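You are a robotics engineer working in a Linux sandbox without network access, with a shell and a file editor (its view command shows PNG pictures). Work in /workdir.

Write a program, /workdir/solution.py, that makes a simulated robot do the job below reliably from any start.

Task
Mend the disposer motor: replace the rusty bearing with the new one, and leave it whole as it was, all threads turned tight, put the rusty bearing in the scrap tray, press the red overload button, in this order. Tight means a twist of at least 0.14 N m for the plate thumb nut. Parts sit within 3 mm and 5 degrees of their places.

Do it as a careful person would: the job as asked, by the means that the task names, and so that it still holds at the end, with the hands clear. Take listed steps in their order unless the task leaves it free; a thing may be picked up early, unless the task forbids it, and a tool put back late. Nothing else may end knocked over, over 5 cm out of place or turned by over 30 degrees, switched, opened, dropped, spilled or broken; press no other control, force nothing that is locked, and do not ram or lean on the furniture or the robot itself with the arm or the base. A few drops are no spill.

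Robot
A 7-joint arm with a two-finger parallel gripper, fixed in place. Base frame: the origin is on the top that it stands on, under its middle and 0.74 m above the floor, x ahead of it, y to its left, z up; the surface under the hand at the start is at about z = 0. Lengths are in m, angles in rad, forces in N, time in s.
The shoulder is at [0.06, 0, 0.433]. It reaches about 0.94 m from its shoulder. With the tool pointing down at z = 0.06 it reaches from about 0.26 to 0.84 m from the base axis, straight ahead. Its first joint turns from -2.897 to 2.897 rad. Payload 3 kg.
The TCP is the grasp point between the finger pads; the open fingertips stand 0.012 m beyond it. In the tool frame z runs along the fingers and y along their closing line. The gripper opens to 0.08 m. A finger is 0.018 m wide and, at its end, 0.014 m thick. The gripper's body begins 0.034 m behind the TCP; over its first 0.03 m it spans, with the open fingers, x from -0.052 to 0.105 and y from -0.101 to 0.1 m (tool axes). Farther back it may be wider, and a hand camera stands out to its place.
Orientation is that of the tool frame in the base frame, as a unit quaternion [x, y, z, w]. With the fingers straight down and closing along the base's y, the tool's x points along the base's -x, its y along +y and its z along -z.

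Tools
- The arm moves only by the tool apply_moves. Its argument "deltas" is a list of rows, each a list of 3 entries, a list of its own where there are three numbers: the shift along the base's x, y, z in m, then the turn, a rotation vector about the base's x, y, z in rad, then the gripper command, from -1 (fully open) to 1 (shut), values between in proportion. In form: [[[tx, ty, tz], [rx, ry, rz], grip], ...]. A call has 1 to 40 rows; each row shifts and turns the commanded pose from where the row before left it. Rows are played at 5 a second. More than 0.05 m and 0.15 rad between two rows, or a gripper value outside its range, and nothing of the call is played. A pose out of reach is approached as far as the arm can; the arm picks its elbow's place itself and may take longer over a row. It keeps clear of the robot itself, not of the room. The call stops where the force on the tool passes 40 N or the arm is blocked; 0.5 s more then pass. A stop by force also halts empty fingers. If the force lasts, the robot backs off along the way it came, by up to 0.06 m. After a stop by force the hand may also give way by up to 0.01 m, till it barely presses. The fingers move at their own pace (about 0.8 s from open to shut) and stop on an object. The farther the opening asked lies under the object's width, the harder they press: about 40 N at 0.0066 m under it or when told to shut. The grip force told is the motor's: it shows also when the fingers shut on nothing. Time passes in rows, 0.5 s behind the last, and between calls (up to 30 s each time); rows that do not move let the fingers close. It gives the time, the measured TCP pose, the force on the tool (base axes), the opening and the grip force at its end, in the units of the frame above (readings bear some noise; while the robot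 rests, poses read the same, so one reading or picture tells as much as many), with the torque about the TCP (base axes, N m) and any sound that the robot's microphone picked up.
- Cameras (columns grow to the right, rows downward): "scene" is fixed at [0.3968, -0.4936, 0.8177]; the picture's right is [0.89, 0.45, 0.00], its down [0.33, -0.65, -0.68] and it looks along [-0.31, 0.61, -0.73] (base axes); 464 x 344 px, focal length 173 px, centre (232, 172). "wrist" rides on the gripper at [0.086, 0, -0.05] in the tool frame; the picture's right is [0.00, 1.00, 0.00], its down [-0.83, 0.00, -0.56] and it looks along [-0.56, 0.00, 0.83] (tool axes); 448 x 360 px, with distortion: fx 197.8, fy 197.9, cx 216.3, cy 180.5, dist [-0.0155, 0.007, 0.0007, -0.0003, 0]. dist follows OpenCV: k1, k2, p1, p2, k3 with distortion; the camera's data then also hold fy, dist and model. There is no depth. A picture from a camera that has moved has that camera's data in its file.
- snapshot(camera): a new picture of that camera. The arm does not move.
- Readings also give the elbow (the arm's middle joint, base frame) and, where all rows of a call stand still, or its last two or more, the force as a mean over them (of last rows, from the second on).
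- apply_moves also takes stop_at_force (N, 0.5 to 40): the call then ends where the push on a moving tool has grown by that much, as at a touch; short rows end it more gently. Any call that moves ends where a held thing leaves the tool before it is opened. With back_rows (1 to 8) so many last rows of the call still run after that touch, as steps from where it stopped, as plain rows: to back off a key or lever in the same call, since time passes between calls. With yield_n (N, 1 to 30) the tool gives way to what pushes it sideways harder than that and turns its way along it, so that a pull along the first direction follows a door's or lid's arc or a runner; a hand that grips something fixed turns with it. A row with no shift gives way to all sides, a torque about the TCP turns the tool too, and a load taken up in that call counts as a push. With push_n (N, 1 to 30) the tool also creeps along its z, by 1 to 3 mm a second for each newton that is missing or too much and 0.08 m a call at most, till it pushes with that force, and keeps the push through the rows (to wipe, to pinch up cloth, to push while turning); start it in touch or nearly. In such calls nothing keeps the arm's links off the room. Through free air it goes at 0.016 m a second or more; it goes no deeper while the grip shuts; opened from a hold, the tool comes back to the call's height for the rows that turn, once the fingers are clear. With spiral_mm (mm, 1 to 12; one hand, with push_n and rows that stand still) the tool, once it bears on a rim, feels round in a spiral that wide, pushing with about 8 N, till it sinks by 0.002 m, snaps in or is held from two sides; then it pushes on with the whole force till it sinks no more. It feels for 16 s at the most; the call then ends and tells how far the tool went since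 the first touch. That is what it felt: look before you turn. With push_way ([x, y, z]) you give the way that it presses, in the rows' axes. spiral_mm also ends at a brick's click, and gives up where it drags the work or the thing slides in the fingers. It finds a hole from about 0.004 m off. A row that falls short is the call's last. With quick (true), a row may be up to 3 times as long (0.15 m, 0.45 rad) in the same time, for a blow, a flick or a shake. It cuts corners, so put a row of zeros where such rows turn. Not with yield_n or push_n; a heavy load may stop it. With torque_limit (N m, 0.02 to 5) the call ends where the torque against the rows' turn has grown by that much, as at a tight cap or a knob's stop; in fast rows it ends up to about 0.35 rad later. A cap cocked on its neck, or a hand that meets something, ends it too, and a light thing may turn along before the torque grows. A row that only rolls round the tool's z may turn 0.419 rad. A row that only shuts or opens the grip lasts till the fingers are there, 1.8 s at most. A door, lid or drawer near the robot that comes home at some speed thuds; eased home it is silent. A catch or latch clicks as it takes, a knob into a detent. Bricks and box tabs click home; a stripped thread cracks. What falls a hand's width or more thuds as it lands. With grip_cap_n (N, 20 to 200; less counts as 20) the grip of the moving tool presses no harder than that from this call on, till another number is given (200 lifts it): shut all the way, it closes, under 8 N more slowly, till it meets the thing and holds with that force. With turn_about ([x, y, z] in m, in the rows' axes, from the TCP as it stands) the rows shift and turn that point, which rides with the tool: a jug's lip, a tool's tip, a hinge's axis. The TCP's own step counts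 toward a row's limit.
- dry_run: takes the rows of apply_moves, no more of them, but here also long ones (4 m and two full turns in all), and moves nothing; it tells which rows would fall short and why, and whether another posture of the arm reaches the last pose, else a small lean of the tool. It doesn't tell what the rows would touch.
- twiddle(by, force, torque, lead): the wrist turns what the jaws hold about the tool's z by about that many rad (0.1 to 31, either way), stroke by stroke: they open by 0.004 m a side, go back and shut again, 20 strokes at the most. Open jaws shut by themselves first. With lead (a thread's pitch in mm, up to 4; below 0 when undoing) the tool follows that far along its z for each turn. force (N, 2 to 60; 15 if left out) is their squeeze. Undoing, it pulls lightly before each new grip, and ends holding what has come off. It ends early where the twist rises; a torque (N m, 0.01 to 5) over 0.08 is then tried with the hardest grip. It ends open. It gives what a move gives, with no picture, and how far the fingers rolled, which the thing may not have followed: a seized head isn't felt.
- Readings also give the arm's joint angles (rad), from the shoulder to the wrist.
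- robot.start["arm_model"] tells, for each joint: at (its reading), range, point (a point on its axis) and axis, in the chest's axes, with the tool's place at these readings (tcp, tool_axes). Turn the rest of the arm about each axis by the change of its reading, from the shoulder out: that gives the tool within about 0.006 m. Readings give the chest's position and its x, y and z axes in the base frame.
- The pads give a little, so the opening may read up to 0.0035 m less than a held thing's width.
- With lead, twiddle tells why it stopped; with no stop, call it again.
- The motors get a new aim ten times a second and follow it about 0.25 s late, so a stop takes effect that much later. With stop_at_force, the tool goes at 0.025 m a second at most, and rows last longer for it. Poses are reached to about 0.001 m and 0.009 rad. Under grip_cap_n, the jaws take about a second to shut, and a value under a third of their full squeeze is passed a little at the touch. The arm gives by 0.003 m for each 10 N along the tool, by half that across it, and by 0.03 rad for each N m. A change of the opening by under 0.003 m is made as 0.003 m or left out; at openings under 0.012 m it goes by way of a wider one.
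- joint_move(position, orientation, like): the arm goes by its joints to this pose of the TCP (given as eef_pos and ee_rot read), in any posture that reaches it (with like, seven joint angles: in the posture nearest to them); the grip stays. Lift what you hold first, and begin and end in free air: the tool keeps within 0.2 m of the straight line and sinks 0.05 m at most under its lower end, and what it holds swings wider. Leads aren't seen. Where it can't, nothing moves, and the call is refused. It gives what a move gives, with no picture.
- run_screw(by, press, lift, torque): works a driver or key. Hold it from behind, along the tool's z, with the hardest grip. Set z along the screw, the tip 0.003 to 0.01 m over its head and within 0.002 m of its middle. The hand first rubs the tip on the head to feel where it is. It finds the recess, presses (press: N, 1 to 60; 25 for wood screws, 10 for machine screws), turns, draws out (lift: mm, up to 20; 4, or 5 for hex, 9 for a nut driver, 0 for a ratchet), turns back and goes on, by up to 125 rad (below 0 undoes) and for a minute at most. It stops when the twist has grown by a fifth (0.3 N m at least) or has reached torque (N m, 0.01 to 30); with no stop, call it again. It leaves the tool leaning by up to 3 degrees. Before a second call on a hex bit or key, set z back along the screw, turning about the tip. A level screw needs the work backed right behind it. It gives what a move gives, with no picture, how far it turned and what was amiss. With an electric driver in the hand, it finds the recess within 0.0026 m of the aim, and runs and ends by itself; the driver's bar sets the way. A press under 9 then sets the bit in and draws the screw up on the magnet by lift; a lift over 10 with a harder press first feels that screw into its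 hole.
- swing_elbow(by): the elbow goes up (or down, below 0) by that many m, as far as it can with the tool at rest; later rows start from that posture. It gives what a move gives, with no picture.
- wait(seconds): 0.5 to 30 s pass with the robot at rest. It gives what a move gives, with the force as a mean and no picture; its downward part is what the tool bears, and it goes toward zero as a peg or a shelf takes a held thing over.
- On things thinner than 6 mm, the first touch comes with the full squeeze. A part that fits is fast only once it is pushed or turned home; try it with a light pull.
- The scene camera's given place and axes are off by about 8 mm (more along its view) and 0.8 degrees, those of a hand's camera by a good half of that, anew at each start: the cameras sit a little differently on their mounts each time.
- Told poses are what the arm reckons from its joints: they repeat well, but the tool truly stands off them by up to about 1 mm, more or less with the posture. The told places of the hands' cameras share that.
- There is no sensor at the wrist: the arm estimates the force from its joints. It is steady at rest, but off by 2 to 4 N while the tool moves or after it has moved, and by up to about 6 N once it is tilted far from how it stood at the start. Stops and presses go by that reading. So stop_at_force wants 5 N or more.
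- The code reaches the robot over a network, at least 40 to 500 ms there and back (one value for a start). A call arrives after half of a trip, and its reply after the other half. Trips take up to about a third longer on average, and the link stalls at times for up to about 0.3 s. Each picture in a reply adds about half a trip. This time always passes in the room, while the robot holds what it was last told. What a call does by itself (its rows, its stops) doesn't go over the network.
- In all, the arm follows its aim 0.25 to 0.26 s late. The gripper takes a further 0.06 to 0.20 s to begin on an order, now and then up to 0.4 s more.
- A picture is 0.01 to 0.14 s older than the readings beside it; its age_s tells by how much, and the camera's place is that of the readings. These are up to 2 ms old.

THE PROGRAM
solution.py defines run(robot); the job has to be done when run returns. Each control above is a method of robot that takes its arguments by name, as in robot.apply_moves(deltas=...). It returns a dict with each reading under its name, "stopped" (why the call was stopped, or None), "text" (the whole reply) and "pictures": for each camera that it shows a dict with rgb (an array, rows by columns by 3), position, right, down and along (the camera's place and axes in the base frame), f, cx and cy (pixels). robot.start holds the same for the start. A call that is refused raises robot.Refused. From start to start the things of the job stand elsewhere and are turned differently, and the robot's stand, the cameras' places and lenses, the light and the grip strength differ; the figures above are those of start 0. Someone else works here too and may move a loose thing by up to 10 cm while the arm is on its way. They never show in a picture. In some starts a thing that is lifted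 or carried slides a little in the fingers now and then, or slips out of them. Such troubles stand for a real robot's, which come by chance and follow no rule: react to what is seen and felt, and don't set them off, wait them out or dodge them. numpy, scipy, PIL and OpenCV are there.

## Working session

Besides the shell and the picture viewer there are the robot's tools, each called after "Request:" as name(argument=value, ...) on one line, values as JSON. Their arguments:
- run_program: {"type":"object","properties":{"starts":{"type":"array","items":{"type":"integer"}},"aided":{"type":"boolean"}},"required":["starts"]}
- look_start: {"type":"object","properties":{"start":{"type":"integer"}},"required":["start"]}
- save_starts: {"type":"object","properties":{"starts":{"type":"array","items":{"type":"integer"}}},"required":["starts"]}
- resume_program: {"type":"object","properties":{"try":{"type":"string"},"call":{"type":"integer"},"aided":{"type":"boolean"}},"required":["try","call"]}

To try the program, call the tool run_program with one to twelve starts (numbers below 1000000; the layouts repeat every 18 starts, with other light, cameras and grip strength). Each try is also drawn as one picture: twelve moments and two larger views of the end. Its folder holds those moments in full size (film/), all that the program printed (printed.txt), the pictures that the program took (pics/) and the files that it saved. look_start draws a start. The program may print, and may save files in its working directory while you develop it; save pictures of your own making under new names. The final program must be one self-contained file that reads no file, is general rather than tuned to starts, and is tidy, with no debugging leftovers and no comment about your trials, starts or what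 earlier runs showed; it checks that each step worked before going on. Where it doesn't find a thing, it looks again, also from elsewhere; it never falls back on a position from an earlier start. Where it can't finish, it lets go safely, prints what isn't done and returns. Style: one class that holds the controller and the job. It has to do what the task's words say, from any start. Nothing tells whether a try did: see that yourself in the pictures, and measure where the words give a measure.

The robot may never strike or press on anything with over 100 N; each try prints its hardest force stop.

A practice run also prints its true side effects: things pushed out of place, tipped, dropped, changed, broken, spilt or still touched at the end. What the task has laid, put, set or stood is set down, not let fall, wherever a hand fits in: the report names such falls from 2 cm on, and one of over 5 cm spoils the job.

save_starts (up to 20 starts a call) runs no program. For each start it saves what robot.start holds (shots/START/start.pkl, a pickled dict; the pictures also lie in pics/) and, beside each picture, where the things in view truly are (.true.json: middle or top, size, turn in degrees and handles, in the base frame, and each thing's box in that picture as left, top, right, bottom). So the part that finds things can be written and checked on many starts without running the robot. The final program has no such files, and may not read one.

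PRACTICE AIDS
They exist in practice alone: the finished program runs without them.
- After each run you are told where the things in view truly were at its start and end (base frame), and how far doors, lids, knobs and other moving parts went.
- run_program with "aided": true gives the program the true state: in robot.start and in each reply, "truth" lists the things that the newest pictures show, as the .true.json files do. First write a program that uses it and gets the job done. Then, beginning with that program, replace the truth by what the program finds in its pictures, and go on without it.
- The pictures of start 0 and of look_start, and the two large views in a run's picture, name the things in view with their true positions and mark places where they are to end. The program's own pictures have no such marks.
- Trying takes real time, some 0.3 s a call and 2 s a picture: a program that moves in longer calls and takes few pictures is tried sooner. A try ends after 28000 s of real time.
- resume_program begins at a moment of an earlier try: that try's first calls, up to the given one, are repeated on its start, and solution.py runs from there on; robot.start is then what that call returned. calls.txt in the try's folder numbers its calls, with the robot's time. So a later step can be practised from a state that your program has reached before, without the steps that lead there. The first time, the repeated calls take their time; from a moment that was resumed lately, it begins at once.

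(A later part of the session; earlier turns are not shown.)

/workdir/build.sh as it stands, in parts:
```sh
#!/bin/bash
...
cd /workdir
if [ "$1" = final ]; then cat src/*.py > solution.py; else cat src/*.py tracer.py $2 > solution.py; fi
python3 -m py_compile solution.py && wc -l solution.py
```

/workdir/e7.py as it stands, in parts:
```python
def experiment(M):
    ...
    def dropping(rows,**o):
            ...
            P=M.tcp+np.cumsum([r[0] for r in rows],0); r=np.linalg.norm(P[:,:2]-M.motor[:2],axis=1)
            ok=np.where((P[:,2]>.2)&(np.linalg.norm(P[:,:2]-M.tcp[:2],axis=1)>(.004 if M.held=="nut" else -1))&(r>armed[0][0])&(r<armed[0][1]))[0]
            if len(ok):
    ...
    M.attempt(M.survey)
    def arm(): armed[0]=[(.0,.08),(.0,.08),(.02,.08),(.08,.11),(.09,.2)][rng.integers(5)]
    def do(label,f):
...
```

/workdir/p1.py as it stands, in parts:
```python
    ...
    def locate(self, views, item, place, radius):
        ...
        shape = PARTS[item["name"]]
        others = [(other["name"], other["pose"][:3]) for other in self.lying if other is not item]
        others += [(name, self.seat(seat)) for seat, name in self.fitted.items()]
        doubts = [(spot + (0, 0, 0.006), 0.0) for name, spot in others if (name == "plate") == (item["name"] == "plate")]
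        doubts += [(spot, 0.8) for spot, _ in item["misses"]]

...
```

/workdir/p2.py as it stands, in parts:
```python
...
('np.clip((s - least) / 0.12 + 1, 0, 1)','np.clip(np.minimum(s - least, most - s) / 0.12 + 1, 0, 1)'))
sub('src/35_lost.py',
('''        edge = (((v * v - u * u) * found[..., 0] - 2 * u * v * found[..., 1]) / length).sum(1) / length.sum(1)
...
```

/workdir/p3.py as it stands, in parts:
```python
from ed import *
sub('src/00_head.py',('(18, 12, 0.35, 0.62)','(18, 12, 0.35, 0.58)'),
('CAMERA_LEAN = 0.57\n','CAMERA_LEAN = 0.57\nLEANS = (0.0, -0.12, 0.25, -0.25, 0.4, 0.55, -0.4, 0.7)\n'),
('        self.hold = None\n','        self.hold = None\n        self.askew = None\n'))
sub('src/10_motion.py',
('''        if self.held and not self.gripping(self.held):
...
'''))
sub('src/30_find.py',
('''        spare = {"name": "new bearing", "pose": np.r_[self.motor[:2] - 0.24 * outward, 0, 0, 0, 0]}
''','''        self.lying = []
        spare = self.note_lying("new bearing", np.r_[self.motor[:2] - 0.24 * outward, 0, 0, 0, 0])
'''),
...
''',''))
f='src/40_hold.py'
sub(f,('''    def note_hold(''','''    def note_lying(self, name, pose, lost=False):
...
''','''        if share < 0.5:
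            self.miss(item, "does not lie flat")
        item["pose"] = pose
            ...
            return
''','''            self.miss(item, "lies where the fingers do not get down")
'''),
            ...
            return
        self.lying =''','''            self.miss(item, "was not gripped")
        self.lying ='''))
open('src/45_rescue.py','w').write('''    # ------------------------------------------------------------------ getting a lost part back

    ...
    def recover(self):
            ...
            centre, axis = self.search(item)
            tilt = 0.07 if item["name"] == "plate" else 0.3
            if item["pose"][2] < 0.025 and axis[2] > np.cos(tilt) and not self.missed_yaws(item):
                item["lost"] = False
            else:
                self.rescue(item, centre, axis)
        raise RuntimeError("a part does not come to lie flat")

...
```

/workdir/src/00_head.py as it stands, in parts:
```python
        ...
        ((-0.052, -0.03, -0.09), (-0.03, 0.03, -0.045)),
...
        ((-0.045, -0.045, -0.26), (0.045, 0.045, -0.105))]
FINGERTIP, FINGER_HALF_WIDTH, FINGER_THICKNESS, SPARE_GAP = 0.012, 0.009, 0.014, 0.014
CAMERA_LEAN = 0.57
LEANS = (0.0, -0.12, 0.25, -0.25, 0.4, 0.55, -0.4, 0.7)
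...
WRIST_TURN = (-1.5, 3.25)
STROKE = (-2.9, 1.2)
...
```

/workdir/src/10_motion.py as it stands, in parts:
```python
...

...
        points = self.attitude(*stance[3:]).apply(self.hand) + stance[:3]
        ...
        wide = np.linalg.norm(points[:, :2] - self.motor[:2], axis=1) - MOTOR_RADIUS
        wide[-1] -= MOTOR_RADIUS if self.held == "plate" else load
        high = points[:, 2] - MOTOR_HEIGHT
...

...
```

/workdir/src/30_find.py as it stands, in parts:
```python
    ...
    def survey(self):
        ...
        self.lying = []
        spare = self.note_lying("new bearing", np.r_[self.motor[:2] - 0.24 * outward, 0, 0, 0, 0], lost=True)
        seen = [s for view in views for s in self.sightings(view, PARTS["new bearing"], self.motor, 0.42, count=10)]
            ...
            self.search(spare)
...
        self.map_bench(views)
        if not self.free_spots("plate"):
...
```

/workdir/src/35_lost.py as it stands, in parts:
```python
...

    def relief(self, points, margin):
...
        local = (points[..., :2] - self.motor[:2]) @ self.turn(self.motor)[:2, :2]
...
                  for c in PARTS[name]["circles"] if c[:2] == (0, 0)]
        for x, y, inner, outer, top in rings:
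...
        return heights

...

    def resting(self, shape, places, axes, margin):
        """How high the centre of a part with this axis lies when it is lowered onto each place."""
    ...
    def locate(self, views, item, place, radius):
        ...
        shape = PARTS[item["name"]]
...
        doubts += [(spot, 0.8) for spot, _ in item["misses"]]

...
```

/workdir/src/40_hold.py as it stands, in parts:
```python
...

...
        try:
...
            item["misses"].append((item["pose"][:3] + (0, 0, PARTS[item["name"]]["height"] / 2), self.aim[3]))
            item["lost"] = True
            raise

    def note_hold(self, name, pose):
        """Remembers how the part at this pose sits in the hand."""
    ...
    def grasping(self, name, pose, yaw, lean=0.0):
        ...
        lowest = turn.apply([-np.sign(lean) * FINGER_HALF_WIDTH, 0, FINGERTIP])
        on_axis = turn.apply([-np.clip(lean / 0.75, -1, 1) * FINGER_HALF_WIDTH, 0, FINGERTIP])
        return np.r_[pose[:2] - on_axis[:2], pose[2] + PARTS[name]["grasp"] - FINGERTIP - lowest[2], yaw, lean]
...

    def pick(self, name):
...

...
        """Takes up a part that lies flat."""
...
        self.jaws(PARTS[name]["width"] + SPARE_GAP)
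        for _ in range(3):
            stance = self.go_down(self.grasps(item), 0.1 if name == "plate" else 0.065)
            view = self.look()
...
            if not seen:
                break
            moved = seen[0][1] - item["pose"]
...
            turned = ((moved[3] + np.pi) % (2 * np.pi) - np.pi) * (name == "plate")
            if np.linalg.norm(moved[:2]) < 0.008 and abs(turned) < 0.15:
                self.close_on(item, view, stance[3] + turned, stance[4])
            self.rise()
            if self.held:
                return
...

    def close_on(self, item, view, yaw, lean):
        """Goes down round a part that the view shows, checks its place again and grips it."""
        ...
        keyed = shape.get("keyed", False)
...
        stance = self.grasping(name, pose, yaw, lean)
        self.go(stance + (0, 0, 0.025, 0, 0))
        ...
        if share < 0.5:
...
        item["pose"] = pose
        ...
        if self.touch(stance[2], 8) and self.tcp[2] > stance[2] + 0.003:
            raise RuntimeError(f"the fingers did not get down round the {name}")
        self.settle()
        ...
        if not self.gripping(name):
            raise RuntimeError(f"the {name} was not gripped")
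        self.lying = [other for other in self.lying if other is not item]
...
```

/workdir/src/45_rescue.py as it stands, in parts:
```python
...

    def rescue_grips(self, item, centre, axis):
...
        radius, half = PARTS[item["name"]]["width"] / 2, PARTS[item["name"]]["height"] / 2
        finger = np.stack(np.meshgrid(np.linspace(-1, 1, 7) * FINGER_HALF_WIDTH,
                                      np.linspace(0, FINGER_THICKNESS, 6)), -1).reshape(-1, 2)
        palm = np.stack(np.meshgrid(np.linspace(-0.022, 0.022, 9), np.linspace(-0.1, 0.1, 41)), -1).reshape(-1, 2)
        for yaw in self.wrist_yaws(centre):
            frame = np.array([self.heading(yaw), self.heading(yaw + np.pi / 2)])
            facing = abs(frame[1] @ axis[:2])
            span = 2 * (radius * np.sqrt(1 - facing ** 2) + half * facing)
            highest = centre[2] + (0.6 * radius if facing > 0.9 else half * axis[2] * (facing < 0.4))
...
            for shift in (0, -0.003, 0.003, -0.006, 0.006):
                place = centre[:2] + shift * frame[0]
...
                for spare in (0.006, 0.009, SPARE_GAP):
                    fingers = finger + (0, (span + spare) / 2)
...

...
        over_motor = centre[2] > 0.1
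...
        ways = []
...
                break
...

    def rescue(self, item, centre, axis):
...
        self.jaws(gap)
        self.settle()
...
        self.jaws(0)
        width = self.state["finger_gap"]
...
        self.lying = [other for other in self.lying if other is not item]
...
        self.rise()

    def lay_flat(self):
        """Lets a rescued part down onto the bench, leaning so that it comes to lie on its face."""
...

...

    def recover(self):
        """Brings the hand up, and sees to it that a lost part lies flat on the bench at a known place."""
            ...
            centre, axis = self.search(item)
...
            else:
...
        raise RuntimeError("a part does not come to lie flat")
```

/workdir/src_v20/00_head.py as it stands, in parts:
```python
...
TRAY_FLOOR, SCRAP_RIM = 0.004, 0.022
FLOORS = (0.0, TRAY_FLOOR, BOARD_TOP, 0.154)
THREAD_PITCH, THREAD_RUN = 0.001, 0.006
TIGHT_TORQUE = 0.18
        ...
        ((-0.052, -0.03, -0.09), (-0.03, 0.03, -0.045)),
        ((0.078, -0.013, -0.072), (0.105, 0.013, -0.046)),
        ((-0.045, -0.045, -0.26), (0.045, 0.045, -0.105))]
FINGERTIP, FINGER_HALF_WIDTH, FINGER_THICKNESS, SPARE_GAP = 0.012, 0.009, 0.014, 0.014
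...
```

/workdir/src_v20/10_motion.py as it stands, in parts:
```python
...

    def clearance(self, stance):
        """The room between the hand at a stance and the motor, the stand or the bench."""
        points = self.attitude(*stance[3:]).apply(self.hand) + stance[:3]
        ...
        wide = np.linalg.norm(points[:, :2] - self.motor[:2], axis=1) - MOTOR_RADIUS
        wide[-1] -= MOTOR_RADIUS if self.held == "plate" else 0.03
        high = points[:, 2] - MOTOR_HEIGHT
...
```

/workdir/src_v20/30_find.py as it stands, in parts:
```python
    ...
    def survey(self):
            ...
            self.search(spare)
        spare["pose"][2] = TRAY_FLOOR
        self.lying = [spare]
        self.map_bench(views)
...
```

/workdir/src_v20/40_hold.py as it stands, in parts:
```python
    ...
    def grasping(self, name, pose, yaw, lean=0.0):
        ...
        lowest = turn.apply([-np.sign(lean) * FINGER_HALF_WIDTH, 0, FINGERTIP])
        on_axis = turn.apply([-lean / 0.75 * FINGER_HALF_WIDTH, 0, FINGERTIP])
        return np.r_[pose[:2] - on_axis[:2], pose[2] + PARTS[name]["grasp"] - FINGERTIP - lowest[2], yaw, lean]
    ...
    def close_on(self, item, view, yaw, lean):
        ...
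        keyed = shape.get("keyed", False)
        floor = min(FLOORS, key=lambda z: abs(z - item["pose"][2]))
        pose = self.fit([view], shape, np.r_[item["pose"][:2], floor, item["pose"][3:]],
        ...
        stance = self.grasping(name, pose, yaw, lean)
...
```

```bash
cd /workdir; cat > p4.py <<'E'
from ed import *
sub('src/00_head.py',
('''        ((0.078, -0.013, -0.072), (0.105, 0.013, -0.046)),
''','''        ((0.078, -0.013, -0.072), (0.0975, 0.013, -0.051)),
        ((0.1, -0.013, -0.072), (0.105, 0.013, -0.062)),
'''),
('FLOORS = (0.0, TRAY_FLOOR, BOARD_TOP, 0.154)\n',''),
('LEANS = (0.0, -0.12, 0.25, -0.25, 0.4, 0.55, -0.4, 0.7)\n','LEANS = (0.0, -0.12, 0.25, -0.25, 0.4, 0.55, -0.4, 0.7)\nSTEEP_LEANS = (-0.55, -0.65, 0.85, 0.97)\n'))
sub('src/10_motion.py',
('''    def clearance(self, stance):
        """The room between the hand at a stance and the motor, the stand or the bench."""''',
'''    def clearance(self, stance, load=0.03):
        """The room between the hand, with a load of this radius, and the motor, the stand or the bench."""'''),
('if self.held == "plate" else 0.03','if self.held == "plate" else load'))
method('src/35_lost.py','relief','''
    def relief(self, points, margin):
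        """The height of the known things under the points; a margin widens what stands up."""
        local = (points[..., :2] - self.motor[:2]) @ self.turn(self.motor)[:2, :2]
        heights = BOARD_TOP * (np.abs(local) < np.add(HOUSING["boxes"][0][1:4:2], margin)).all(-1)
        rings = [(*self.placed(self.motor, (x, y, 0))[:2], *rest) for x, y, *rest in RELIEF]
        rings += [(*place[:2], -1, c[3], place[2] + c[2]) for name, place in self.known_parts()
                  for c in PARTS[name]["circles"] if c[:2] == (0, 0)]
        for x, y, inner, outer, top in rings:
            radius = np.hypot(points[..., 0] - x, points[..., 1] - y)
            heights = np.maximum(heights, top * ((radius > inner - margin) & (radius < outer + margin)))
        return heights

    def known_parts(self):
        return ([(name, self.seat(seat)) for seat, name in self.fitted.items()]
                + [(item["name"], item["pose"][:3]) for item in self.lying if not item["lost"]])
''')
sub('src/35_lost.py',
('''        others = [(other["name"], other["pose"][:3]) for other in self.lying if other is not item]
        others += [(name, self.seat(seat)) for seat, name in self.fitted.items()]
        doubts = [(spot + (0, 0, 0.006), 0.0) for name, spot in others if (name == "plate") == (item["name"] == "plate")]
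''','''        doubts = [(spot + (0, 0, 0.006), 0.0) for name, spot in self.known_parts()
                  if "plate" not in (name, item["name"])]
'''))
sub('src/30_find.py',
('np.r_[self.motor[:2] - 0.24 * outward, 0, 0, 0, 0])','np.r_[self.motor[:2] - 0.24 * outward, 0, 0, 0, 0], lost=True)'),
('''        spare["pose"][2] = TRAY_FLOOR
''','''        spare["pose"][2], spare["lost"] = TRAY_FLOOR, False
'''))
f='src/40_hold.py'
method(f,'miss','''
    def try_for(self, item, taking, *arguments):
        """Tries to take a lying part; after a miss the part counts as lost."""
        try:
            taking(item, *arguments)
        except RuntimeError:
            item["misses"].append((item["pose"][:3] + (0, 0, PARTS[item["name"]]["height"] / 2), self.aim[3]))
            item["lost"] = True
            raise
''')
method(f,'pick','''
    def pick(self, name):
        self.try_for(next(item for item in self.lying if item["name"] == name), self.take_up)

    def take_up(self, item):
        """Takes up a part that lies flat."""
        name, floor = item["name"], item["pose"][2]
        self.jaws(PARTS[name]["width"] + SPARE_GAP)
        for _ in range(3):
            stance = self.go_down(self.grasps(item), 0.1 if name == "plate" else 0.065)
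            view = self.look()
            seen = self.sightings(view, PARTS[name], item["pose"], 0.025, floor)
            if not seen:
                break
            moved = seen[0][1] - item["pose"]
            item["pose"] = np.r_[seen[0][1][:2], floor, seen[0][1][3:]]
            turned = ((moved[3] + np.pi) % (2 * np.pi) - np.pi) * (name == "plate")
            if np.linalg.norm(moved[:2]) < 0.008 and abs(turned) < 0.15:
                self.close_on(item, view, stance[3] + turned, stance[4])
            self.rise()
            if self.held:
                return
        raise RuntimeError(f"the {name} is not seen where it lay")
''')
sub(f,('''        floor = min(FLOORS, key=lambda z: abs(z - item["pose"][2]))
        pose = self.fit([view], shape, np.r_[item["pose"][:2], floor, item["pose"][3:]],
                        [0.003, 0.003, 0.001, 0.03 * keyed, 0, 0])[0]
''','''        pose = self.fit([view], shape, item["pose"], [0.003, 0.003, 0.001, 0.03 * keyed, 0, 0])[0]
'''),
('self.miss(item, "does not lie flat")','raise RuntimeError(f"the {name} does not lie flat")'),
('self.miss(item, "lies where the fingers do not get down")','raise RuntimeError(f"the fingers did not get down round the {name}")'),
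('self.miss(item, "was not gripped")','raise RuntimeError(f"the {name} was not gripped")'),
('turn.apply([-lean / 0.75 * FINGER_HALF_WIDTH, 0, FINGERTIP])','turn.apply([-np.clip(lean / 0.75, -1, 1) * FINGER_HALF_WIDTH, 0, FINGERTIP])'))
f='src/45_rescue.py'
method(f,'rescue_grips','''
    def rescue_grips(self, item, centre, axis):
        """Ways to get the fingers round a part that lies askew: their merit, fingertip place, yaw and gap."""
        radius, half = PARTS[item["name"]]["width"] / 2, PARTS[item["name"]]["height"] / 2
        finger = np.stack(np.meshgrid(np.linspace(-1, 1, 7) * FINGER_HALF_WIDTH,
                                      np.linspace(0, FINGER_THICKNESS, 6)), -1).reshape(-1, 2)
        palm = np.stack(np.meshgrid(np.linspace(-0.022, 0.022, 9), np.linspace(-0.1, 0.1, 41)), -1).reshape(-1, 2)
        for yaw in self.wrist_yaws(centre):
            frame = np.array([self.heading(yaw), self.heading(yaw + np.pi / 2)])
            facing = abs(frame[1] @ axis[:2])
            span = 2 * (radius * np.sqrt(1 - facing ** 2) + half * facing)
            highest = centre[2] + (0.6 * radius if facing > 0.9 else half * axis[2] * (facing < 0.4))
            doubt = (0.012 * facing * np.sqrt(1 - facing ** 2) + 0.001 * facing
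                     + 0.004 * sum(abs(np.sin(yaw - other)) < 0.4 for other in self.missed_yaws(item)))
            for shift in (0, -0.003, 0.003, -0.006, 0.006):
                place = centre[:2] + shift * frame[0]
                lowest = centre[2] - 0.004
                if centre[2] > 0.1:
                    lowest = max(lowest, self.relief(place + palm @ frame, 0).max() - 0.045)
                for spare in (0.006, 0.009, SPARE_GAP):
                    fingers = finger + (0, (span + spare) / 2)
                    tip = max(lowest, self.relief(place + np.vstack([fingers, -fingers]) @ frame, 0).max() + 0.001)
                    merit = min(highest - tip, 0.006) + 0.2 * spare - 0.3 * abs(shift) - doubt
                    yield merit, np.r_[place, tip], yaw, span + spare

    def rescue_ways(self, item, centre, axis):
        """The best few unlike ways to a part that lies askew: where to start, where to grip, and the gap."""
        over_motor = centre[2] > 0.1
        grips = list(self.rescue_grips(item, centre, axis))
        leans = (0.0,) if over_motor else LEANS + STEEP_LEANS
        lift = (0, 0, PARTS[item["name"]]["grasp"] - FINGERTIP)
        ways = []
        for (merit, tip, yaw, gap), lean in sorted(((grip, lean) for grip in grips for lean in leans),
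                                                   key=lambda pair: 0.003 * abs(pair[1]) - pair[0][0]):
            if merit < -0.012 or len(ways) > 11:
                break
            if all(abs(yaw - way[1][3]) > 0.25 or lean != way[1][4] for way in ways):
                stance = self.grasping(item["name"], tip - lift, yaw, lean)
                start = stance - np.r_[self.attitude(yaw, lean).apply([0, 0, 0.045]), 0, 0]
                start[2] = max(start[2], (TRANSIT - 0.01) * over_motor)
                if over_motor or self.clearance(stance, 0) > 0.003 and self.clearance(start) > MARGIN:
                    ways.append((start, stance, gap))
        return ways
''')
method(f,'rescue','''
    def rescue(self, item, centre, axis):
        """Takes up a part that lies askew or in a tight place."""
        ways = self.rescue_ways(item, centre, axis)
        self.jaws(PARTS[item["name"]]["width"] + SPARE_GAP)
        reached = self.go_down([way[0] for way in ways], 0)
        start, stance, gap = next(way for way in ways if way[0] is reached)
        self.jaws(gap)
        self.settle()
        self.glide(stance, step=0.003, stop_at_force=8)
        self.jaws(0)
        width = self.state["finger_gap"]
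        if width < 0.007 or not self.glide(start, step=0.004, stop_at_force=15):
            self.jaws(min(gap, width + 0.02))
            self.go(start)
            raise RuntimeError(f"the {item['name']} could not be lifted")
        self.lying = [other for other in self.lying if other is not item]
        self.held, self.askew = item["name"], self.tool.inv().apply(axis)
        self.rise()
''')
sub(f,('''            tilt = 0.07 if item["name"] == "plate" else 0.3
            if item["pose"][2] < 0.025 and axis[2] > np.cos(tilt) and not self.missed_yaws(item):
                item["lost"] = False
            else:
                self.rescue(item, centre, axis)
''','''            if axis[2] > np.cos(0.35) and self.lies_free(item):
                item["pose"][2], item["lost"] = 0.0, False
            else:
                self.try_for(item, self.rescue, centre, axis)
'''),
('''    def recover(self):''','''    def lies_free(self, item):
        """Whether a part lies on the bench, clear of the motor and the other parts, and was not missed there."""
        place, radius = item["pose"][:3], PARTS[item["name"]]["circles"][0][3]
        crowded = any(np.linalg.norm((other - place)[:2]) < radius + PARTS[name]["circles"][0][3] + 0.004
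                      for name, other in self.known_parts())
        return (place[2] < 0.009 and np.linalg.norm((self.motor[:3] - place)[:2]) > 0.15 + 0.4 * radius
                and not crowded and not self.missed_yaws(item))

    def recover(self):'''))
sub('tracer.py',('rescue lay_flat','take_up rescue lay_flat'),('search thread_on','search thread_on'),('put_on pick close_on','put_on close_on'))
sub('e7.py',('ok=np.where((P[:,2]>.2)&','ok=np.where((P[:,2]>.2)&(np.linalg.norm(P[:,:2]-M.tcp[:2],axis=1)>(.004 if M.held=="nut" else -1))&'),
('[(.0,.08),(.0,.08),(.02,.08),(.08,.14),(.1,.3)]','[(.0,.08),(.0,.08),(.02,.08),(.08,.11),(.09,.2)]'),
("if s!='far stud': arm()","arm()"))
E
python3 p4.py; ./build.sh final; cat > t12.py <<'E'
from t4 import *
L=looks('021_start4'); l=L[max(L)]
for name in ('collar','nut'):
    M,v,_=restore(l); M.held=None
    item=[i for i in M.lying if i['name']==name][0]; item['lost']=True
    for r in (None,.0917,.105,.115):
        c=item['pose'][:3]+(0,0,.006)
        if r: d=c[:2]-M.motor[:2]; c[:2]=M.motor[:2]+d/np.linalg.norm(d)*r; c[2]=M.relief(c[None],0)[0]+.006
        t0=time.time(); W=M.rescue_ways(item,c,np.array([0,0,1.]))
        print(name,r,c.round(3),'%.1fs'%(time.time()-t0),len(W),[(w[1][3:].round(2).tolist(),round(w[1][2],3).item(),round(M.clearance(w[1],0),4).item()) for w in W[:3]])
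E
python3 t12.py; python3 t8.py c | cut -c1-90
```

```text
1508 solution.py
collar None [0.274 0.441 0.026] 0.9s 6 [([0.1, 0.97], 0.036, 0.0039), ([0.4, 0.97], 0.036, 0.0034), ([3.2, -0.65], 0.037, 0.0045)]
collar 0.0917 [0.272 0.44  0.023] 0.8s 4 [([3.3, -0.65], 0.034, 0.0036), ([0.0, 0.97], 0.033, 0.0034), ([0.3, 0.97], 0.033, 0.0055)]
collar 0.105 [0.285 0.443 0.023] 1.1s 12 [([3.3, -0.55], 0.034, 0.0039), ([3.0, -0.65], 0.034, 0.0041), ([3.3, -0.65], 0.034, 0.0109)]
collar 0.115 [0.295 0.446 0.023] 0.8s 12 [([3.3, -0.4], 0.034, 0.0038), ([2.9, -0.55], 0.034, 0.0042), ([3.2, -0.55], 0.034, 0.0122)]
nut None [0.216 0.324 0.026] 0.9s 5 [([1.7, -0.65], 0.037, 0.0046), ([2.0, -0.65], 0.037, 0.0062), ([1.7, -0.55], 0.037, 0.0035)]
nut 0.0917 [0.213 0.332 0.023] 0.6s 1 [([1.8, -0.65], 0.034, 0.0033)]
nut 0.105 [0.217 0.32  0.023] 1.0s 8 [([1.8, -0.55], 0.034, 0.0034), ([1.5, -0.65], 0.034, 0.0032), ([1.8, -0.65], 0.034, 0.0063)]
nut 0.115 [0.22  0.31  0.023] 0.7s 12 [([1.8, -0.4], 0.034, 0.0033), ([1.4, -0.55], 0.034, 0.0035), ([1.7, -0.55], 0.034, 0.0118)]Traceback (most recent call last):
  File "/workdir/t8.py", line 15, in <module>
    sc,c1,a1=M.locate(views,{'name':name,'misses':[]},M.motor[:2],.1 if name!='plate' else .2)
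             ~~~~~~~~^^^^^^^^^^^^^^^^^^^^^^^^^^^^^^^^^^^^^^^^^^^^^^^^^^^^^^^^^^^^^^^^^^^^^^^^^
  File "sol", line 952, in locate
  File "sol", line 911, in known_parts
KeyError: 'lost'
```

```bash
cd /workdir; cat > ev.sh <<'E'
#!/bin/bash
# ev.sh run : the recovery events
grep -E "R drop|< locate|> rescue|!! (take_off|put_on|rescue|search|scrap|press|survey|lay_flat)|> lay_flat|> doubt|Traceback|Error:" /workdir/runs/$1/log.txt | grep -v "slipped out" | sed -E -e 's/^ *//' -e 's/> rescue.*/RESC/' -e 's/< locate \(([0-9.]{4})[0-9]*,\[([-0-9.]+) ([-0-9.]+) ([-0-9.]{5})[0-9]*\],\[[-0-9.]+ [-0-9.]+ ([0-9.]{4})[0-9]*\]\)/L\1,z\4,a\5/' -e 's/RuntimeError//' -e 's/> lay_flat/LAY/' -e 's/R drop/\n  drop/' | tr '\n' ' ' | sed 's/   drop/\n drop/g' | cut -c1-${2:-400}; echo
E
chmod +x ev.sh; ./build.sh dev e7.py
```

```text
1604 solution.py
```

Request:
run_program(starts=[1,3,4,6,7,10,12,15], aided=true)

```text
start 1: the program ran to its end; ended at 1384 s after 711 calls; force stops 0; side effects: none; picture: runs/023_start1/film.png
truly, at the start (base frame, m): jammed disposer motor middle [0.46, 0.064, 0.083], turned -6.0 degrees; new bearing middle [0.256, 0.088, 0.01], turned 1.0 degrees; motor end plate middle [0.46, 0.064, 0.16], turned -6.0 degrees; plate thumb nut middle [0.391, 0.071, 0.16], turned -6.0 degrees; plate thumb nut middle [0.528, 0.057, 0.16], turned -6.0 degrees; jam scrap top [0.665, 0.113, 0.004], turned -21.0 degrees; red overload button middle [0.484, 0.009, 0.153], slid to -0.0 (shut 0.0, open 0.004)
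truly, at the end (base frame, m): jammed disposer motor middle [0.459, 0.064, 0.083], turned -6.0 degrees; motor end plate middle [0.459, 0.064, 0.16], turned -5.0 degrees; plate thumb nut middle [0.549, -0.127, 0.006], turned -138.0 degrees; plate thumb nut middle [0.484, -0.152, 0.006], turned -4.0 degrees; rusty bearing middle [0.603, -0.17, 0.006], turned -121.0 degrees; jam scrap top [0.665, 0.113, 0.004], turned -21.0 degrees; red overload button middle [0.484, 0.009, 0.153], slid to -0.0 (shut 0.0, open 0.004); spare bearing tray middle [0.256, 0.088, 0.006], turned 1.0 degrees; scrap tray middle [0.665, 0.113, 0.011], turned -21.0 degrees; blue work t-shirt middle [0.402, 0.377, 0.04], its own corners (two of the hem, then the upper outer ends) [[0.392, 0.26, 0.002], [0.383, 0.388, 0.002], [0.506, 0.276, 0.002], [0.331, 0.304, 0.001]], the middle of its top edge [0.426, 0.51, 0.005], 13% lying open
truly, parts that move: red overload button slides from 0 (shut) to 4 (open) mm: -0 at the start, -0 to -0 on the way, -0 at the end
near stud None; rec None; far stud None; rec None; plate None; rec None; collar None; rec None; bearing None; rec None; new bearing None; collar None; plate None;

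start 3: the program ran to its end; ended at 618 s after 314 calls; force stops 0; side effects: none; picture: runs/023_start3/film.png
truly, at the start (base frame, m): jammed disposer motor middle [0.48, 0.222, 0.083], turned -4.0 degrees; new bearing middle [0.219, 0.144, 0.01], turned 2.0 degrees; motor end plate middle [0.48, 0.222, 0.16], turned -4.0 degrees; plate thumb nut middle [0.411, 0.226, 0.16], turned -4.0 degrees; plate thumb nut middle [0.549, 0.217, 0.16], turned -4.0 degrees; jam scrap top [0.713, 0.228, 0.004], turned -20.0 degrees; red overload button middle [0.507, 0.168, 0.153], slid to -0.0 (shut 0.0, open 0.004)
truly, at the end (base frame, m): jammed disposer motor middle [0.48, 0.222, 0.083], turned -4.0 degrees; new bearing middle [0.219, 0.144, 0.01], turned 2.0 degrees; motor end plate middle [0.514, 0.119, 0.08], turned 13.0 degrees; plate thumb nut middle [0.658, 0.105, 0.006], turned -34.0 degrees; plate thumb nut middle [0.433, 0.015, 0.006], turned 131.0 degrees; jam scrap top [0.713, 0.228, 0.004], turned -20.0 degrees; spare bearing tray middle [0.219, 0.144, 0.006], turned 2.0 degrees; blue work t-shirt middle [0.352, 0.477, 0.04], its own corners (two of the hem, then the upper outer ends) [[0.342, 0.36, 0.002], [0.333, 0.488, 0.002], [0.456, 0.376, 0.002], [0.281, 0.404, 0.001]], the middle of its top edge [0.376, 0.611, 0.005], 13% lying open
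truly, parts that move: red overload button slides from 0 (shut) to 4 (open) mm: -0 at the start, -0 to -0 on the way, -0 at the end
near stud None; rec None; far stud None; rec None; plate the arm was stopped on its way: out of reach;

start 4: the program ran to its end; ended at 835 s after 415 calls; force stops 0; side effects: none; picture: runs/023_start4/film.png
truly, at the start (base frame, m): jammed disposer motor middle [0.183, 0.42, 0.083], turned 59.0 degrees; new bearing middle [-0.057, 0.262, 0.01], turned 17.0 degrees; motor end plate middle [0.183, 0.42, 0.16], turned 59.0 degrees; plate thumb nut middle [0.148, 0.361, 0.16], turned 59.0 degrees; plate thumb nut middle [0.219, 0.479, 0.16], turned 59.0 degrees; jam scrap top [0.348, 0.56, 0.004], turned 64.0 degrees; blue work t-shirt middle [-0.159, 0.515, 0.04], its own corners (two of the hem, then the upper outer ends) [[-0.084, 0.425, 0.002], [-0.18, 0.51, 0.002], [-0.015, 0.518, 0.002], [-0.158, 0.414, 0.001]], the middle of its top edge [-0.237, 0.626, 0.005], 13% lying open; grinding chamber leaflet middle [-0.081, 0.738, 0.813], turned 45.0 degrees
truly, at the end (base frame, m): jammed disposer motor middle [0.183, 0.42, 0.083], turned 59.0 degrees; new bearing middle [-0.057, 0.262, 0.01], turned 17.0 degrees; bronze collar middle [0.391, 0.379, 0.006], turned 70.0 degrees; motor end plate middle [0.302, 0.394, 0.078], turned 79.0 degrees; plate thumb nut middle [0.335, 0.268, 0.006], turned 150.0 degrees; plate thumb nut middle [0.439, 0.499, 0.006], turned -1.0 degrees; rusty bearing middle [0.183, 0.42, 0.132], turned 59.0 degrees; jam scrap top [0.348, 0.56, 0.004], turned 64.0 degrees; spare bearing tray middle [-0.057, 0.262, 0.006], turned 17.0 degrees; blue work t-shirt middle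 [-0.159, 0.515, 0.04], its own corners (two of the hem, then the upper outer ends) [[-0.084, 0.425, 0.002], [-0.18, 0.51, 0.002], [-0.015, 0.518, 0.002], [-0.158, 0.414, 0.001]], the middle of its top edge [-0.237, 0.626, 0.005], 13% lying open
truly, parts that move: red overload button slides from 0 (shut) to 4 (open) mm: -0 at the start, -0 to -0 on the way, -0 at the end
near stud None; rec None; far stud None; rec None; plate the arm was stopped on its way: out of reach;

start 6: the program ran to its end; ended at 947 s after 497 calls; force stops 0; side effects: none; picture: runs/023_start6/film.png
truly, at the start (base frame, m): jammed disposer motor middle [0.174, 0.466, 0.083], turned -14.0 degrees; new bearing middle [0.044, 0.246, 0.01], turned 24.0 degrees; motor end plate middle [0.174, 0.466, 0.16], turned -14.0 degrees; plate thumb nut middle [0.107, 0.482, 0.16], turned -14.0 degrees; plate thumb nut middle [0.242, 0.45, 0.16], turned -14.0 degrees; jam scrap top [0.364, 0.692, 0.004], turned 55.0 degrees; grinding chamber leaflet middle [-0.01, 0.809, 0.813], turned 45.0 degrees
truly, at the end (base frame, m): jammed disposer motor middle [0.175, 0.466, 0.083], turned -14.0 degrees; new bearing middle [0.044, 0.246, 0.01], turned 24.0 degrees; bronze collar middle [0.382, 0.403, 0.006], turned -36.0 degrees; motor end plate middle [0.446, 0.544, 0.01], turned -5.0 degrees; plate thumb nut middle [0.32, 0.305, 0.006], turned 81.0 degrees; rusty bearing middle [0.375, 0.339, 0.006], turned -10.0 degrees; jam scrap top [0.364, 0.692, 0.004], turned 55.0 degrees; spare bearing tray middle [0.044, 0.246, 0.006], turned 24.0 degrees; blue work t-shirt middle [-0.089, 0.586, 0.04], its own corners (two of the hem, then the upper outer ends) [[-0.013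, 0.496, 0.002], [-0.11, 0.58, 0.002], [0.056, 0.588, 0.002], [-0.087, 0.484, 0.001]], the middle of its top edge [-0.166, 0.697, 0.005], 13% lying open
truly, parts that move: red overload button slides from 0 (shut) to 4 (open) mm: -0 at the start, -0 to -0 on the way, -0 at the end
near stud None; rec None; far stud None; rec None; plate None; rec None; collar None; rec None; bearing None; rec None; new bearing the arm was stopped on its way: out of reach;

start 7: the program ran to its end; ended at 3179 s after 1405 calls; force stops 3, the hardest at 50 N; side effects: none; picture: runs/023_start7/film.png
truly, at the start (base frame, m): jammed disposer motor middle [0.505, 0.115, 0.083], turned -5.0 degrees; new bearing middle [0.284, 0.132, 0.01], turned -34.0 degrees; motor end plate middle [0.505, 0.115, 0.16], turned -5.0 degrees; plate thumb nut middle [0.436, 0.12, 0.16], turned -5.0 degrees; plate thumb nut middle [0.574, 0.109, 0.16], turned -5.0 degrees; jam scrap top [0.779, 0.049, 0.004], turned 31.0 degrees; red overload button middle [0.531, 0.06, 0.153], slid to -0.0 (shut 0.0, open 0.004)
truly, at the end (base frame, m): jammed disposer motor middle [0.497, 0.113, 0.083], turned -3.0 degrees; new bearing middle [0.496, 0.113, 0.132], turned 13.0 degrees; bronze collar middle [0.571, -0.089, 0.025], turned 134.0 degrees; motor end plate middle [0.623, -0.057, 0.01], turned 58.0 degrees; rusty bearing middle [0.538, -0.095, 0.016], turned -127.0 degrees; scrap tray middle [0.779, 0.049, 0.011], turned 31.0 degrees; spare bearing tray middle [0.284, 0.132, 0.006], turned -34.0 degrees; disposer motor leaflet middle [0.775, 0.375, 0.133], turned -8.0 degrees
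truly, parts that move: red overload button slides from 0 (shut) to 4 (open) mm: -0 at the start, -0 to -0 on the way, -0 at the end
near stud None; rec None; far stud None; rec None; plate None; rec None; collar None; rec None; bearing None; rec None; new bearing None; collar None; plate the plate could not be lifted;

start 10: the program ran to its end; ended at 809 s after 401 calls; force stops 0; side effects: none; picture: runs/023_start10/film.png
truly, at the start (base frame, m): jammed disposer motor middle [0.399, 0.15, 0.083], turned -6.0 degrees; new bearing middle [0.204, 0.156, 0.01], turned -4.0 degrees; motor end plate middle [0.399, 0.15, 0.16], turned -6.0 degrees; plate thumb nut middle [0.33, 0.157, 0.16], turned -6.0 degrees; plate thumb nut middle [0.467, 0.143, 0.16], turned -6.0 degrees; jam scrap top [0.629, 0.212, 0.004], turned -47.0 degrees; red overload button middle [0.423, 0.095, 0.153], slid to -0.0 (shut 0.0, open 0.004)
truly, at the end (base frame, m): jammed disposer motor middle [0.399, 0.15, 0.083], turned -6.0 degrees; new bearing middle [0.204, 0.156, 0.01], turned -4.0 degrees; motor end plate middle [0.399, 0.15, 0.16], turned -6.0 degrees; plate thumb nut middle [0.478, -0.05, 0.006], turned -84.0 degrees; plate thumb nut middle [0.495, 0.102, 0.01], turned -96.0 degrees; spare bearing tray middle [0.204, 0.156, 0.006], turned -4.0 degrees
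truly, parts that move: red overload button slides from 0 (shut) to 4 (open) mm: -0 at the start, -0 to -0 on the way, -0 at the end
near stud None; rec None; far stud the nut could not be lifted;

start 12: the program ran to its end; ended at 1325 s after 752 calls; force stops 0; side effects: none; picture: runs/023_start12/film.png
truly, at the start (base frame, m): jammed disposer motor middle [0.493, 0.15, 0.083], turned -37.0 degrees; new bearing middle [0.204, 0.082, 0.01], turned -17.0 degrees; motor end plate middle [0.493, 0.15, 0.16], turned -37.0 degrees; plate thumb nut middle [0.438, 0.191, 0.16], turned -37.0 degrees; plate thumb nut middle [0.548, 0.108, 0.16], turned -37.0 degrees; jam scrap top [0.77, 0.13, 0.004], turned 36.0 degrees; red overload button middle [0.486, 0.09, 0.153], slid to -0.0 (shut 0.0, open 0.004)
truly, at the end (base frame, m): jammed disposer motor middle [0.493, 0.15, 0.083], turned -37.0 degrees; new bearing middle [0.204, 0.082, 0.01], turned -17.0 degrees; bronze collar middle [0.628, -0.019, 0.024], turned -56.0 degrees; motor end plate middle [0.585, -0.018, 0.01], turned 145.0 degrees; plate thumb nut middle [0.498, -0.074, 0.006], turned -171.0 degrees; plate thumb nut middle [0.432, -0.06, 0.006], turned 30.0 degrees; rusty bearing middle [0.493, 0.15, 0.132], turned -37.0 degrees; jam scrap top [0.77, 0.13, 0.004], turned 36.0 degrees; spare bearing tray middle [0.204, 0.082, 0.006], turned -17.0 degrees; blue work t-shirt middle [0.352, 0.427, 0.04], its own corners (two of the hem, then the upper outer ends) [[0.342, 0.31, 0.002], [0.333, 0.438, 0.002], [0.456, 0.326, 0.002], [0.281, 0.354, 0.001]], the middle of its top edge [0.376, 0.56, 0.005], 13% lying open
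truly, parts that move: red overload button slides from 0 (shut) to 4 (open) mm: -0 at the start, -0 to -0 on the way, -0 at the end
near stud None; rec None; far stud None; rec None; plate the arm was stopped on its way: out of reach;

start 15: the program ran to its end; ended at 1425 s after 699 calls; force stops 1, the hardest at 40 N; side effects: none; picture: runs/023_start15/film.png
truly, at the start (base frame, m): jammed disposer motor middle [0.563, 0.109, 0.083], turned 44.0 degrees; new bearing middle [0.299, 0.119, 0.01], turned 27.0 degrees; motor end plate middle [0.563, 0.109, 0.16], turned 44.0 degrees; plate thumb nut middle [0.514, 0.061, 0.16], turned 44.0 degrees; plate thumb nut middle [0.613, 0.157, 0.16], turned 44.0 degrees; jam scrap top [0.793, 0.153, 0.004], turned 19.0 degrees; blue work t-shirt middle [0.402, 0.427, 0.04], its own corners (two of the hem, then the upper outer ends) [[0.392, 0.31, 0.002], [0.383, 0.438, 0.002], [0.506, 0.326, 0.002], [0.331, 0.354, 0.001]], the middle of its top edge [0.426, 0.56, 0.005], 13% lying open
truly, at the end (base frame, m): jammed disposer motor middle [0.564, 0.106, 0.083], turned 45.0 degrees; new bearing middle [0.439, -0.064, 0.006], turned 114.0 degrees; motor end plate middle [0.506, 0.022, 0.081], turned -15.0 degrees; jam scrap top [0.793, 0.153, 0.004], turned 19.0 degrees; scrap tray middle [0.793, 0.153, 0.011], turned 19.0 degrees; disposer motor leaflet middle [0.789, 0.379, 0.133], turned -2.0 degrees
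truly, parts that move: red overload button slides from 0 (shut) to 4 (open) mm: -0 at the start, -0 to -0 on the way, -0 at the end
near stud None; rec None; far stud None; rec None; plate the plate could not be lifted;
```

```bash
cd /workdir; for s in 1 3 4 6 7 10 12 15; do echo -n "== $s"; ./ev.sh 023_start$s 420; done
```

```text
== 1L0.45,z0.024,a0.95 L0.51,z0.020,a0.98 
 drop nut 0.054 L0.84,z0.161,a0.99 RESC LAY L0.81,z0.007,a0.99 
 drop nut 0.072 L0.81,z0.160,a0.99 RESC LAY L0.79,z0.005,a0.99 
 drop plate 0.021 L0.51,z0.174,a0.99 RESC LAY L0.51,z0.011,a0.99 
 drop collar 0.001 L0.54,z0.146,a0.99 RESC LAY L0.80,z0.005,a0.99 
 drop rusty bearing 0.0 L0.51,z0.130,a0.99 RESC LAY L0.52,z0.004,a0.99 
 drop new bearing 0.029 L0.70,z0.127,a0.78 RESC LAY L0.34,z0.011,a0.88 L0.48,z0.006,a0.98 
 drop collar 0.086 L0.88,z0.005,a0.98 RESC LAY L0.83,z0.005,a0.99 
 drop plate 0.167 L0.57,z0.019,a0.99 RESC LAY L0.55,z0.011,a0.99 !! put_on ('the plate does not lie flat') L0.53,z0.010,a0.99 

== 3
 drop nut 0.056 L0.71,z0.163,a0.93 RESC LAY L0.87,z0.006,a0.98 
 drop nut 0.063 L0.84,z0.160,a0.99 RESC LAY L0.86,z0.006,a0.99 
 drop plate 0.064 L0.30,z0.007,a1.00 L0.38,z0.142,a0.99 L0.30,z0.008,a1.00 L0.33,z0.008,a0.99 L0.42,z0.008,a1.00 RESC !! rescue ('the plate could not be lifted') 

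== 4
 drop nut 0.089 L0.57,z0.026,a0.99 RESC LAY L0.84,z0.006,a0.99 
 drop nut 0.157 L0.51,z0.022,a0.96 RESC !! rescue ('the nut could not be lifted') L0.84,z0.007,a0.99 RESC LAY L0.85,z0.006,a0.99 
 drop plate 0.094 L0.31,z0.148,a0.99 L0.42,z0.146,a0.99 L0.26,z0.008,a1.00 L0.29,z0.007,a1.00 L0.28,z0.067,a0.65 L0.17,z0.045,a0.90 L0.18,z0.063,a0.69 L0.40,z0.008,a1.00 RESC LAY L0.31,z0.009,a0.99 L0.29,z0.008,a1.00 L0.29,z0.007,a1.00 L0.38,z0.148,a0.99 L0.28,z0.070,a0.63 L0.17,z0.038,a0.94 L0.19,z0.144,a0.95 L0.39,z0.007,a1.00 RESC !! rescue ('the plate could not be lifted') 

== 6
 drop nut 0.046 L0.84,z0.160,a0.99 RESC LAY L0.85,z0.007,a0.99 
 drop nut 0.108 L0.86,z0.006,a0.98 
 drop plate 0.023 L0.42,z0.173,a0.97 L0.39,z0.173,a0.97 L0.28,z0.008,a0.99 L0.49,z0.174,a0.96 RESC LAY L0.51,z0.008,a1.00 
 drop collar 0.0 L0.56,z0.146,a0.99 RESC LAY L0.85,z0.006,a0.99 
 drop rusty bearing 0.0 L0.52,z0.130,a0.99 RESC LAY L0.57,z0.004,a0.99 !! put_on ('the new bearing does not lie flat') L0.41,z0.016,a0.07 L0.44,z0.022,a0.98 L0.42,z0.025,a0.96 RESC !! rescue ('the new bearing could not be lifted') L0.40,z0.017,a0.15 L0.39,z0.019,a0.43 L0.39,z0.016,a0.21 L0.36,z0.017,a0.46 L0.38,z0.046,a0.10 L0.25,z0.025,a0.20 L0.35,z0.016,a0.24 L0.36,z0.135,a0.08 RESC !! rescue ('the new bearing coul

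== 7
 drop nut 0.109 L0.84,z0.025,a0.99 RESC LAY L0.84,z0.005,a0.99 
 drop nut 0.087 L0.44,z0.017,a0.95 L0.28,z0.007,a0.92 L0.78,z0.031,a0.20 RESC !! rescue ('the nut could not be lifted') L0.43,z0.017,a0.93 L0.28,z0.008,a0.91 L0.63,z0.032,a0.47 RESC !! rescue ('the hand finds no way down to the place') L0.41,z0.026,a0.21 L0.28,z0.007,a0.91 L0.73,z0.028,a0.24 RESC !! rescue ('the hand finds no way down to the place') L0.25,z0.029,a0.29 L0.28,z0.008,a0.91 L0.17,z0.024,a0.25 L0.73,z0.02
 drop plate 0.0 L0.58,z0.160,a1.00 RESC LAY L0.56,z0.010,a0.99 
 drop collar 0.0 L0.56,z0.146,a0.99 RESC !! rescue ('the collar could not be lifted') L0.44,z0.145,a1.00 L0.36,z0.028,a0.15 L0.45,z0.026,a0.25 RESC !! rescue ('the collar could not be lifted') L0.33,z0.030,a0.03 L0.43,z0.145,a0.99 L0.42,z0.029,a0.36 RESC LAY L0.84,z0.005,a0.99 
 drop rusty bearing 0.05 L0.64,z0.135,a0.99 RESC LAY L0.63,z0.003,a1.00 
 drop new bearing 0.0 L0.55,z0.131,a0.99 RESC LAY L0.65,z0.006,a0.99 L0.86,z0.004,a1.00 !! put_on ('the collar does not lie flat') L0.82,z0.005,a0.99 
 drop collar 0.068 L0.72,z0.160,a0.89 RESC LAY L0.85,z0.005,a0.99 
 drop plate 0.095 L0.30,z0.013,a0.99 L0.43,z0.146,a0.99 L0.36,z0.008,a0.99 L0.33,z0.021,a0.99 L0.23,z0.015,a0.99 L0.29,z0.156,a0.99 L0.21,z0.024,a0.98 L0.23,z0.154,a0.98 RESC LAY L0.34,z0.007,a1.00 L0.36,z0.007,a1.00 L0.34,z0.022,a0.99 L0.41,z0.144,a0.99 RESC !! rescue ('the plate could not be lifted') L0.34,z0.155,a0.99 L0.25,z0.146,a0.95 L0.21,z0.024,a0.98 L0.34,z0.153,a0.99 L0.23,z0.015,a0.99 L0.33,z0.022,a0.99 L0

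== 10
 drop nut 0.109 L0.84,z0.007,a0.99 RESC LAY L0.85,z0.006,a0.99 
 drop nut 0.073 L0.55,z0.020,a0.98 RESC !! rescue ('the nut could not be lifted') L0.63,z0.019,a0.92 RESC !! rescue ('the nut could not be lifted') L0.54,z0.018,a0.97 RESC !! rescue ('the nut could not be lifted') L0.49,z0.007,a0.91 L0.43,z0.028,a0.80 L0.49,z0.007,a0.96 RESC !! rescue ('the nut could not be lifted') L0.42,z0.023,a0.97 L0.44,z0.028,a0.78 L0.09,z0.170,a0.50 L0.32,z0.024,a0.19 L0.44,z0.028,a0.82 RESC !!

== 12
 drop nut 0.044 L0.86,z0.160,a0.99 RESC LAY L0.85,z0.006,a0.99 
 drop nut 0.106 L0.80,z0.026,a0.99 RESC LAY L0.84,z0.006,a0.99 
 drop plate 0.089 L0.29,z0.148,a0.99 L0.37,z0.144,a0.99 L0.32,z0.022,a0.99 L0.28,z0.008,a1.00 L0.21,z0.160,a0.94 L0.42,z0.008,a1.00 RESC !! rescue ('the hand finds no way down to the place') L0.38,z0.019,a0.99 L0.38,z0.019,a0.98 L0.15,z0.018,a0.99 L0.28,z0.008,a1.00 L0.38,z0.143,a0.99 L0.19,z0.155,a0.94 L0.31,z0.022,a0.99 L0.19,z0.025,a0.98 RESC !! rescue ('the hand finds no way down to the place') L0.37,z0.031,a0.95

== 15
 drop nut 0.078 L0.82,z0.160,a0.99 RESC LAY L0.85,z0.006,a0.99 
 drop nut 0.063 L0.83,z0.158,a0.99 RESC LAY L0.85,z0.004,a0.99 
 drop plate 0.12 L0.27,z0.008,a1.00 L0.26,z0.008,a1.00 L0.35,z0.143,a0.99 L0.39,z0.008,a0.99 L0.30,z0.009,a0.99 L0.41,z0.021,a0.98 RESC !! rescue ('the plate could not be lifted') L0.45,z0.009,a0.99 L0.40,z0.007,a1.00 L0.37,z0.031,a0.95 L0.34,z0.142,a0.99 L0.25,z0.008,a1.00 L0.21,z0.157,a0.98 L0.30,z0.008,a1.00 L0.46,z0.073,a0.62 RESC !! rescue ('the plate could not be lifted') L0.43,z0.065,a0.65 L0.44,z0.065,a0.64 L
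```

```bash
cd /workdir; n=$(grep -n "put_on bearing" runs/023_start6/log.txt | head -1 | cut -d: -f1); sed -n "$n,+22p" runs/023_start6/log.txt | sed -e 's/apply //' | cut -c1-200; echo; for s in 3 4 6 12; do echo == $s; grep -n -m1 -B3 "out of reach" runs/023_start$s/log.txt | cut -c1-420; done
```

```text
> put_on bearing new bearing
 > take_up {name:new bearing,pose:[0.0449 0.2454 0.0040 0.0000 0.0000 0.0000],lost:False,misses:()}
  #373 t=736 n=3  p=[0.4445 0.3322 0.2505] f=[0.5,0.9,0.3] tz=0.15 gap=0.049 j=[0.9,0.5,-0.2,1.9,0.1,1.4,-0.1]
  #374 dry every row is in reach
  #375 t=739 n=12  p=[0.0401 0.3139 0.2155] f=[1.5,-0.1,0.3] tz=0.05 gap=0.049 j=[1.3,0.1,0.3,2.6,0.0,1.0,0.1]
  #376 dry every row is in reach
  #377 t=742 n=7  p=[0.0445 0.2449 0.0860] f=[-0.2,-1.0,-0.2] tz=0.35 gap=0.049 j=[1.4,0.4,0.2,2.8,-0.1,0.5,0.1]
  < go_down [0.0450 0.2461 0.0207 1.5000 0.5500]
  #378 snap ('disposer motor', [0.175, 0.466, 0.083], -14.0) ('new bearing', [0.044, 0.246, 0.01], 24.0) ('otor end plate', [0.446, 0.544, 0.01], -5.0) ('late thumb nut', [0.342, 0.466, 0.006], -33.0)
  sightings view378 ((0.3237,[0.0450 0.2454 0.0041 0.0000 0.0000 0.0000]))
  > close_on {name:new bearing,pose:[0.0450 0.2454 0.0040 0.0000 0.0000 0.0000],lost:False,misses:()} view378 1.5 0.55
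   fit (view378) d= [-0.0, 0.0, 0.0, 0.0, 0.0, 0.0] 0.43
   #379 t=743 n=2  p=[0.0447 0.2450 0.0461] f=[-0.8,-0.8,0.7] tz=0.16 gap=0.049 j=[1.4,0.6,0.1,2.7,-0.1,0.4,0.2]
   #380 snap ('disposer motor', [0.175, 0.466, 0.083], -14.0) ('new bearing', [0.044, 0.246, 0.01], 24.0) ('otor end plate', [0.446, 0.544, 0.01], -5.0) ('late thumb nut', [0.342, 0.466, 0.006], -33.0
   fit (view378,view380) d= [-0.0, -0.1, 0.2, 0.0, 0.0, 0.0] 0.26
   !! close_on RuntimeError('the new bearing does not lie flat')
  !! take_up RuntimeError('the new bearing does not lie flat')
 !! put_on RuntimeError('the new bearing does not lie flat')
#381 t=746 n=9  p=[0.0402 0.3133 0.2152] f=[0.1,-1.2,-0.8] tz=0.23 gap=0.049 j=[1.3,0.1,0.3,2.6,0.0,1.0,0.1]
> search {name:new bearing,pose:[0.0450 0.2454 0.0040 0.0000 0.0000 0.0000],lost:True,misses:(([0.0450 0.2454 0.0095],1.5))}
 #382 t=747 n=3  p=[0.0403 0.3131 0.2152] f=[0.1,-1.2,-0.9] tz=0.22 gap=0.0802 j=[1.3,0.1,0.3,2.6,0.0,1.0,0.1]
 #383 t=749 n=4  p=[-0.0193 0.2880 0.2502] f=[1.0,1.1,-2.4] tz=0.16 gap=0.0802 j=[1.4,-0.1,0.4,2.6,0.0,1.1,-0.0]
 #384 snap ('disposer motor', [0.175, 0.466, 0.083], -14.0) ('new bearing', [0.044, 0.246, 0.01], 24.0) ('otor end plate', [0.446, 0.544, 0.01], -5.0) ('late thumb nut', [0.32, 0.305, 0.006], 81.0) ('

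== 3
33- sightings view3 ((0.9713,[0.2172 0.1427 0.0007 0.0000 0.0000 0.0000]))
34- sightings view5 ()
35- sightings view7 ((1,[0.2182 0.1433 0.0007 0.0000 0.0000 0.0000]))
36:#18 swing t=29 n=0 {'by': 0.2} p=[0.5021 0.1831 0.2501] f=[-0.1,-0.8,0.4] tz=0.06 gap=0.08 j=[-0.6,0.2,0.9,2.5,-0.3,0.6,-2.9] out of reach, approached as far as the arm can: row 1
== 4
118-  !! set_down RuntimeError('the nut slipped out of the fingers')
119- !! take_off RuntimeError('the nut slipped out of the fingers')
120-#94 apply t=176 n=3  p=[0.2022 0.3331 0.2153] f=[-0.4,-0.4,0.3] tz=-0.16 gap=0.014 j=[0.4,-0.1,0.9,2.8,0.2,0.4,-2.5]
121:#95 swing t=177 n=0 {'by': 0.2} p=[0.2022 0.3331 0.2153] f=[-0.4,-0.3,0.2] tz=-0.17 gap=0.014 j=[0.4,-0.1,0.9,2.8,0.2,0.4,-2.5] out of reach, approached as far as the arm can: row 1
== 6
1:#1 swing t=1 n=0 {'by': 0.2} p=[-0.1119 0.4723 0.5131] f=[0.0,-0.1,0.2] tz=0.02 gap=0.0802 j=[1.3,-0.2,0.6,2.1,0.1,1.3,1.8] out of reach, approached as far as the arm can: row 1
== 12
120-  !! set_down RuntimeError('the nut slipped out of the fingers')
121- !! take_off RuntimeError('the nut slipped out of the fingers')
122-#96 apply t=203 n=3  p=[0.4565 0.1257 0.2148] f=[0.0,-0.6,-0.6] tz=0.14 gap=0.014 j=[-0.5,0.1,0.8,2.7,-0.2,0.4,-2.3]
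123:#97 swing t=204 n=0 {'by': 0.2} p=[0.4565 0.1257 0.2148] f=[0.1,-0.6,-0.6] tz=0.15 gap=0.014 j=[-0.5,0.1,0.8,2.7,-0.2,0.4,-2.3] out of reach, approached as far as the arm can: row 1
```

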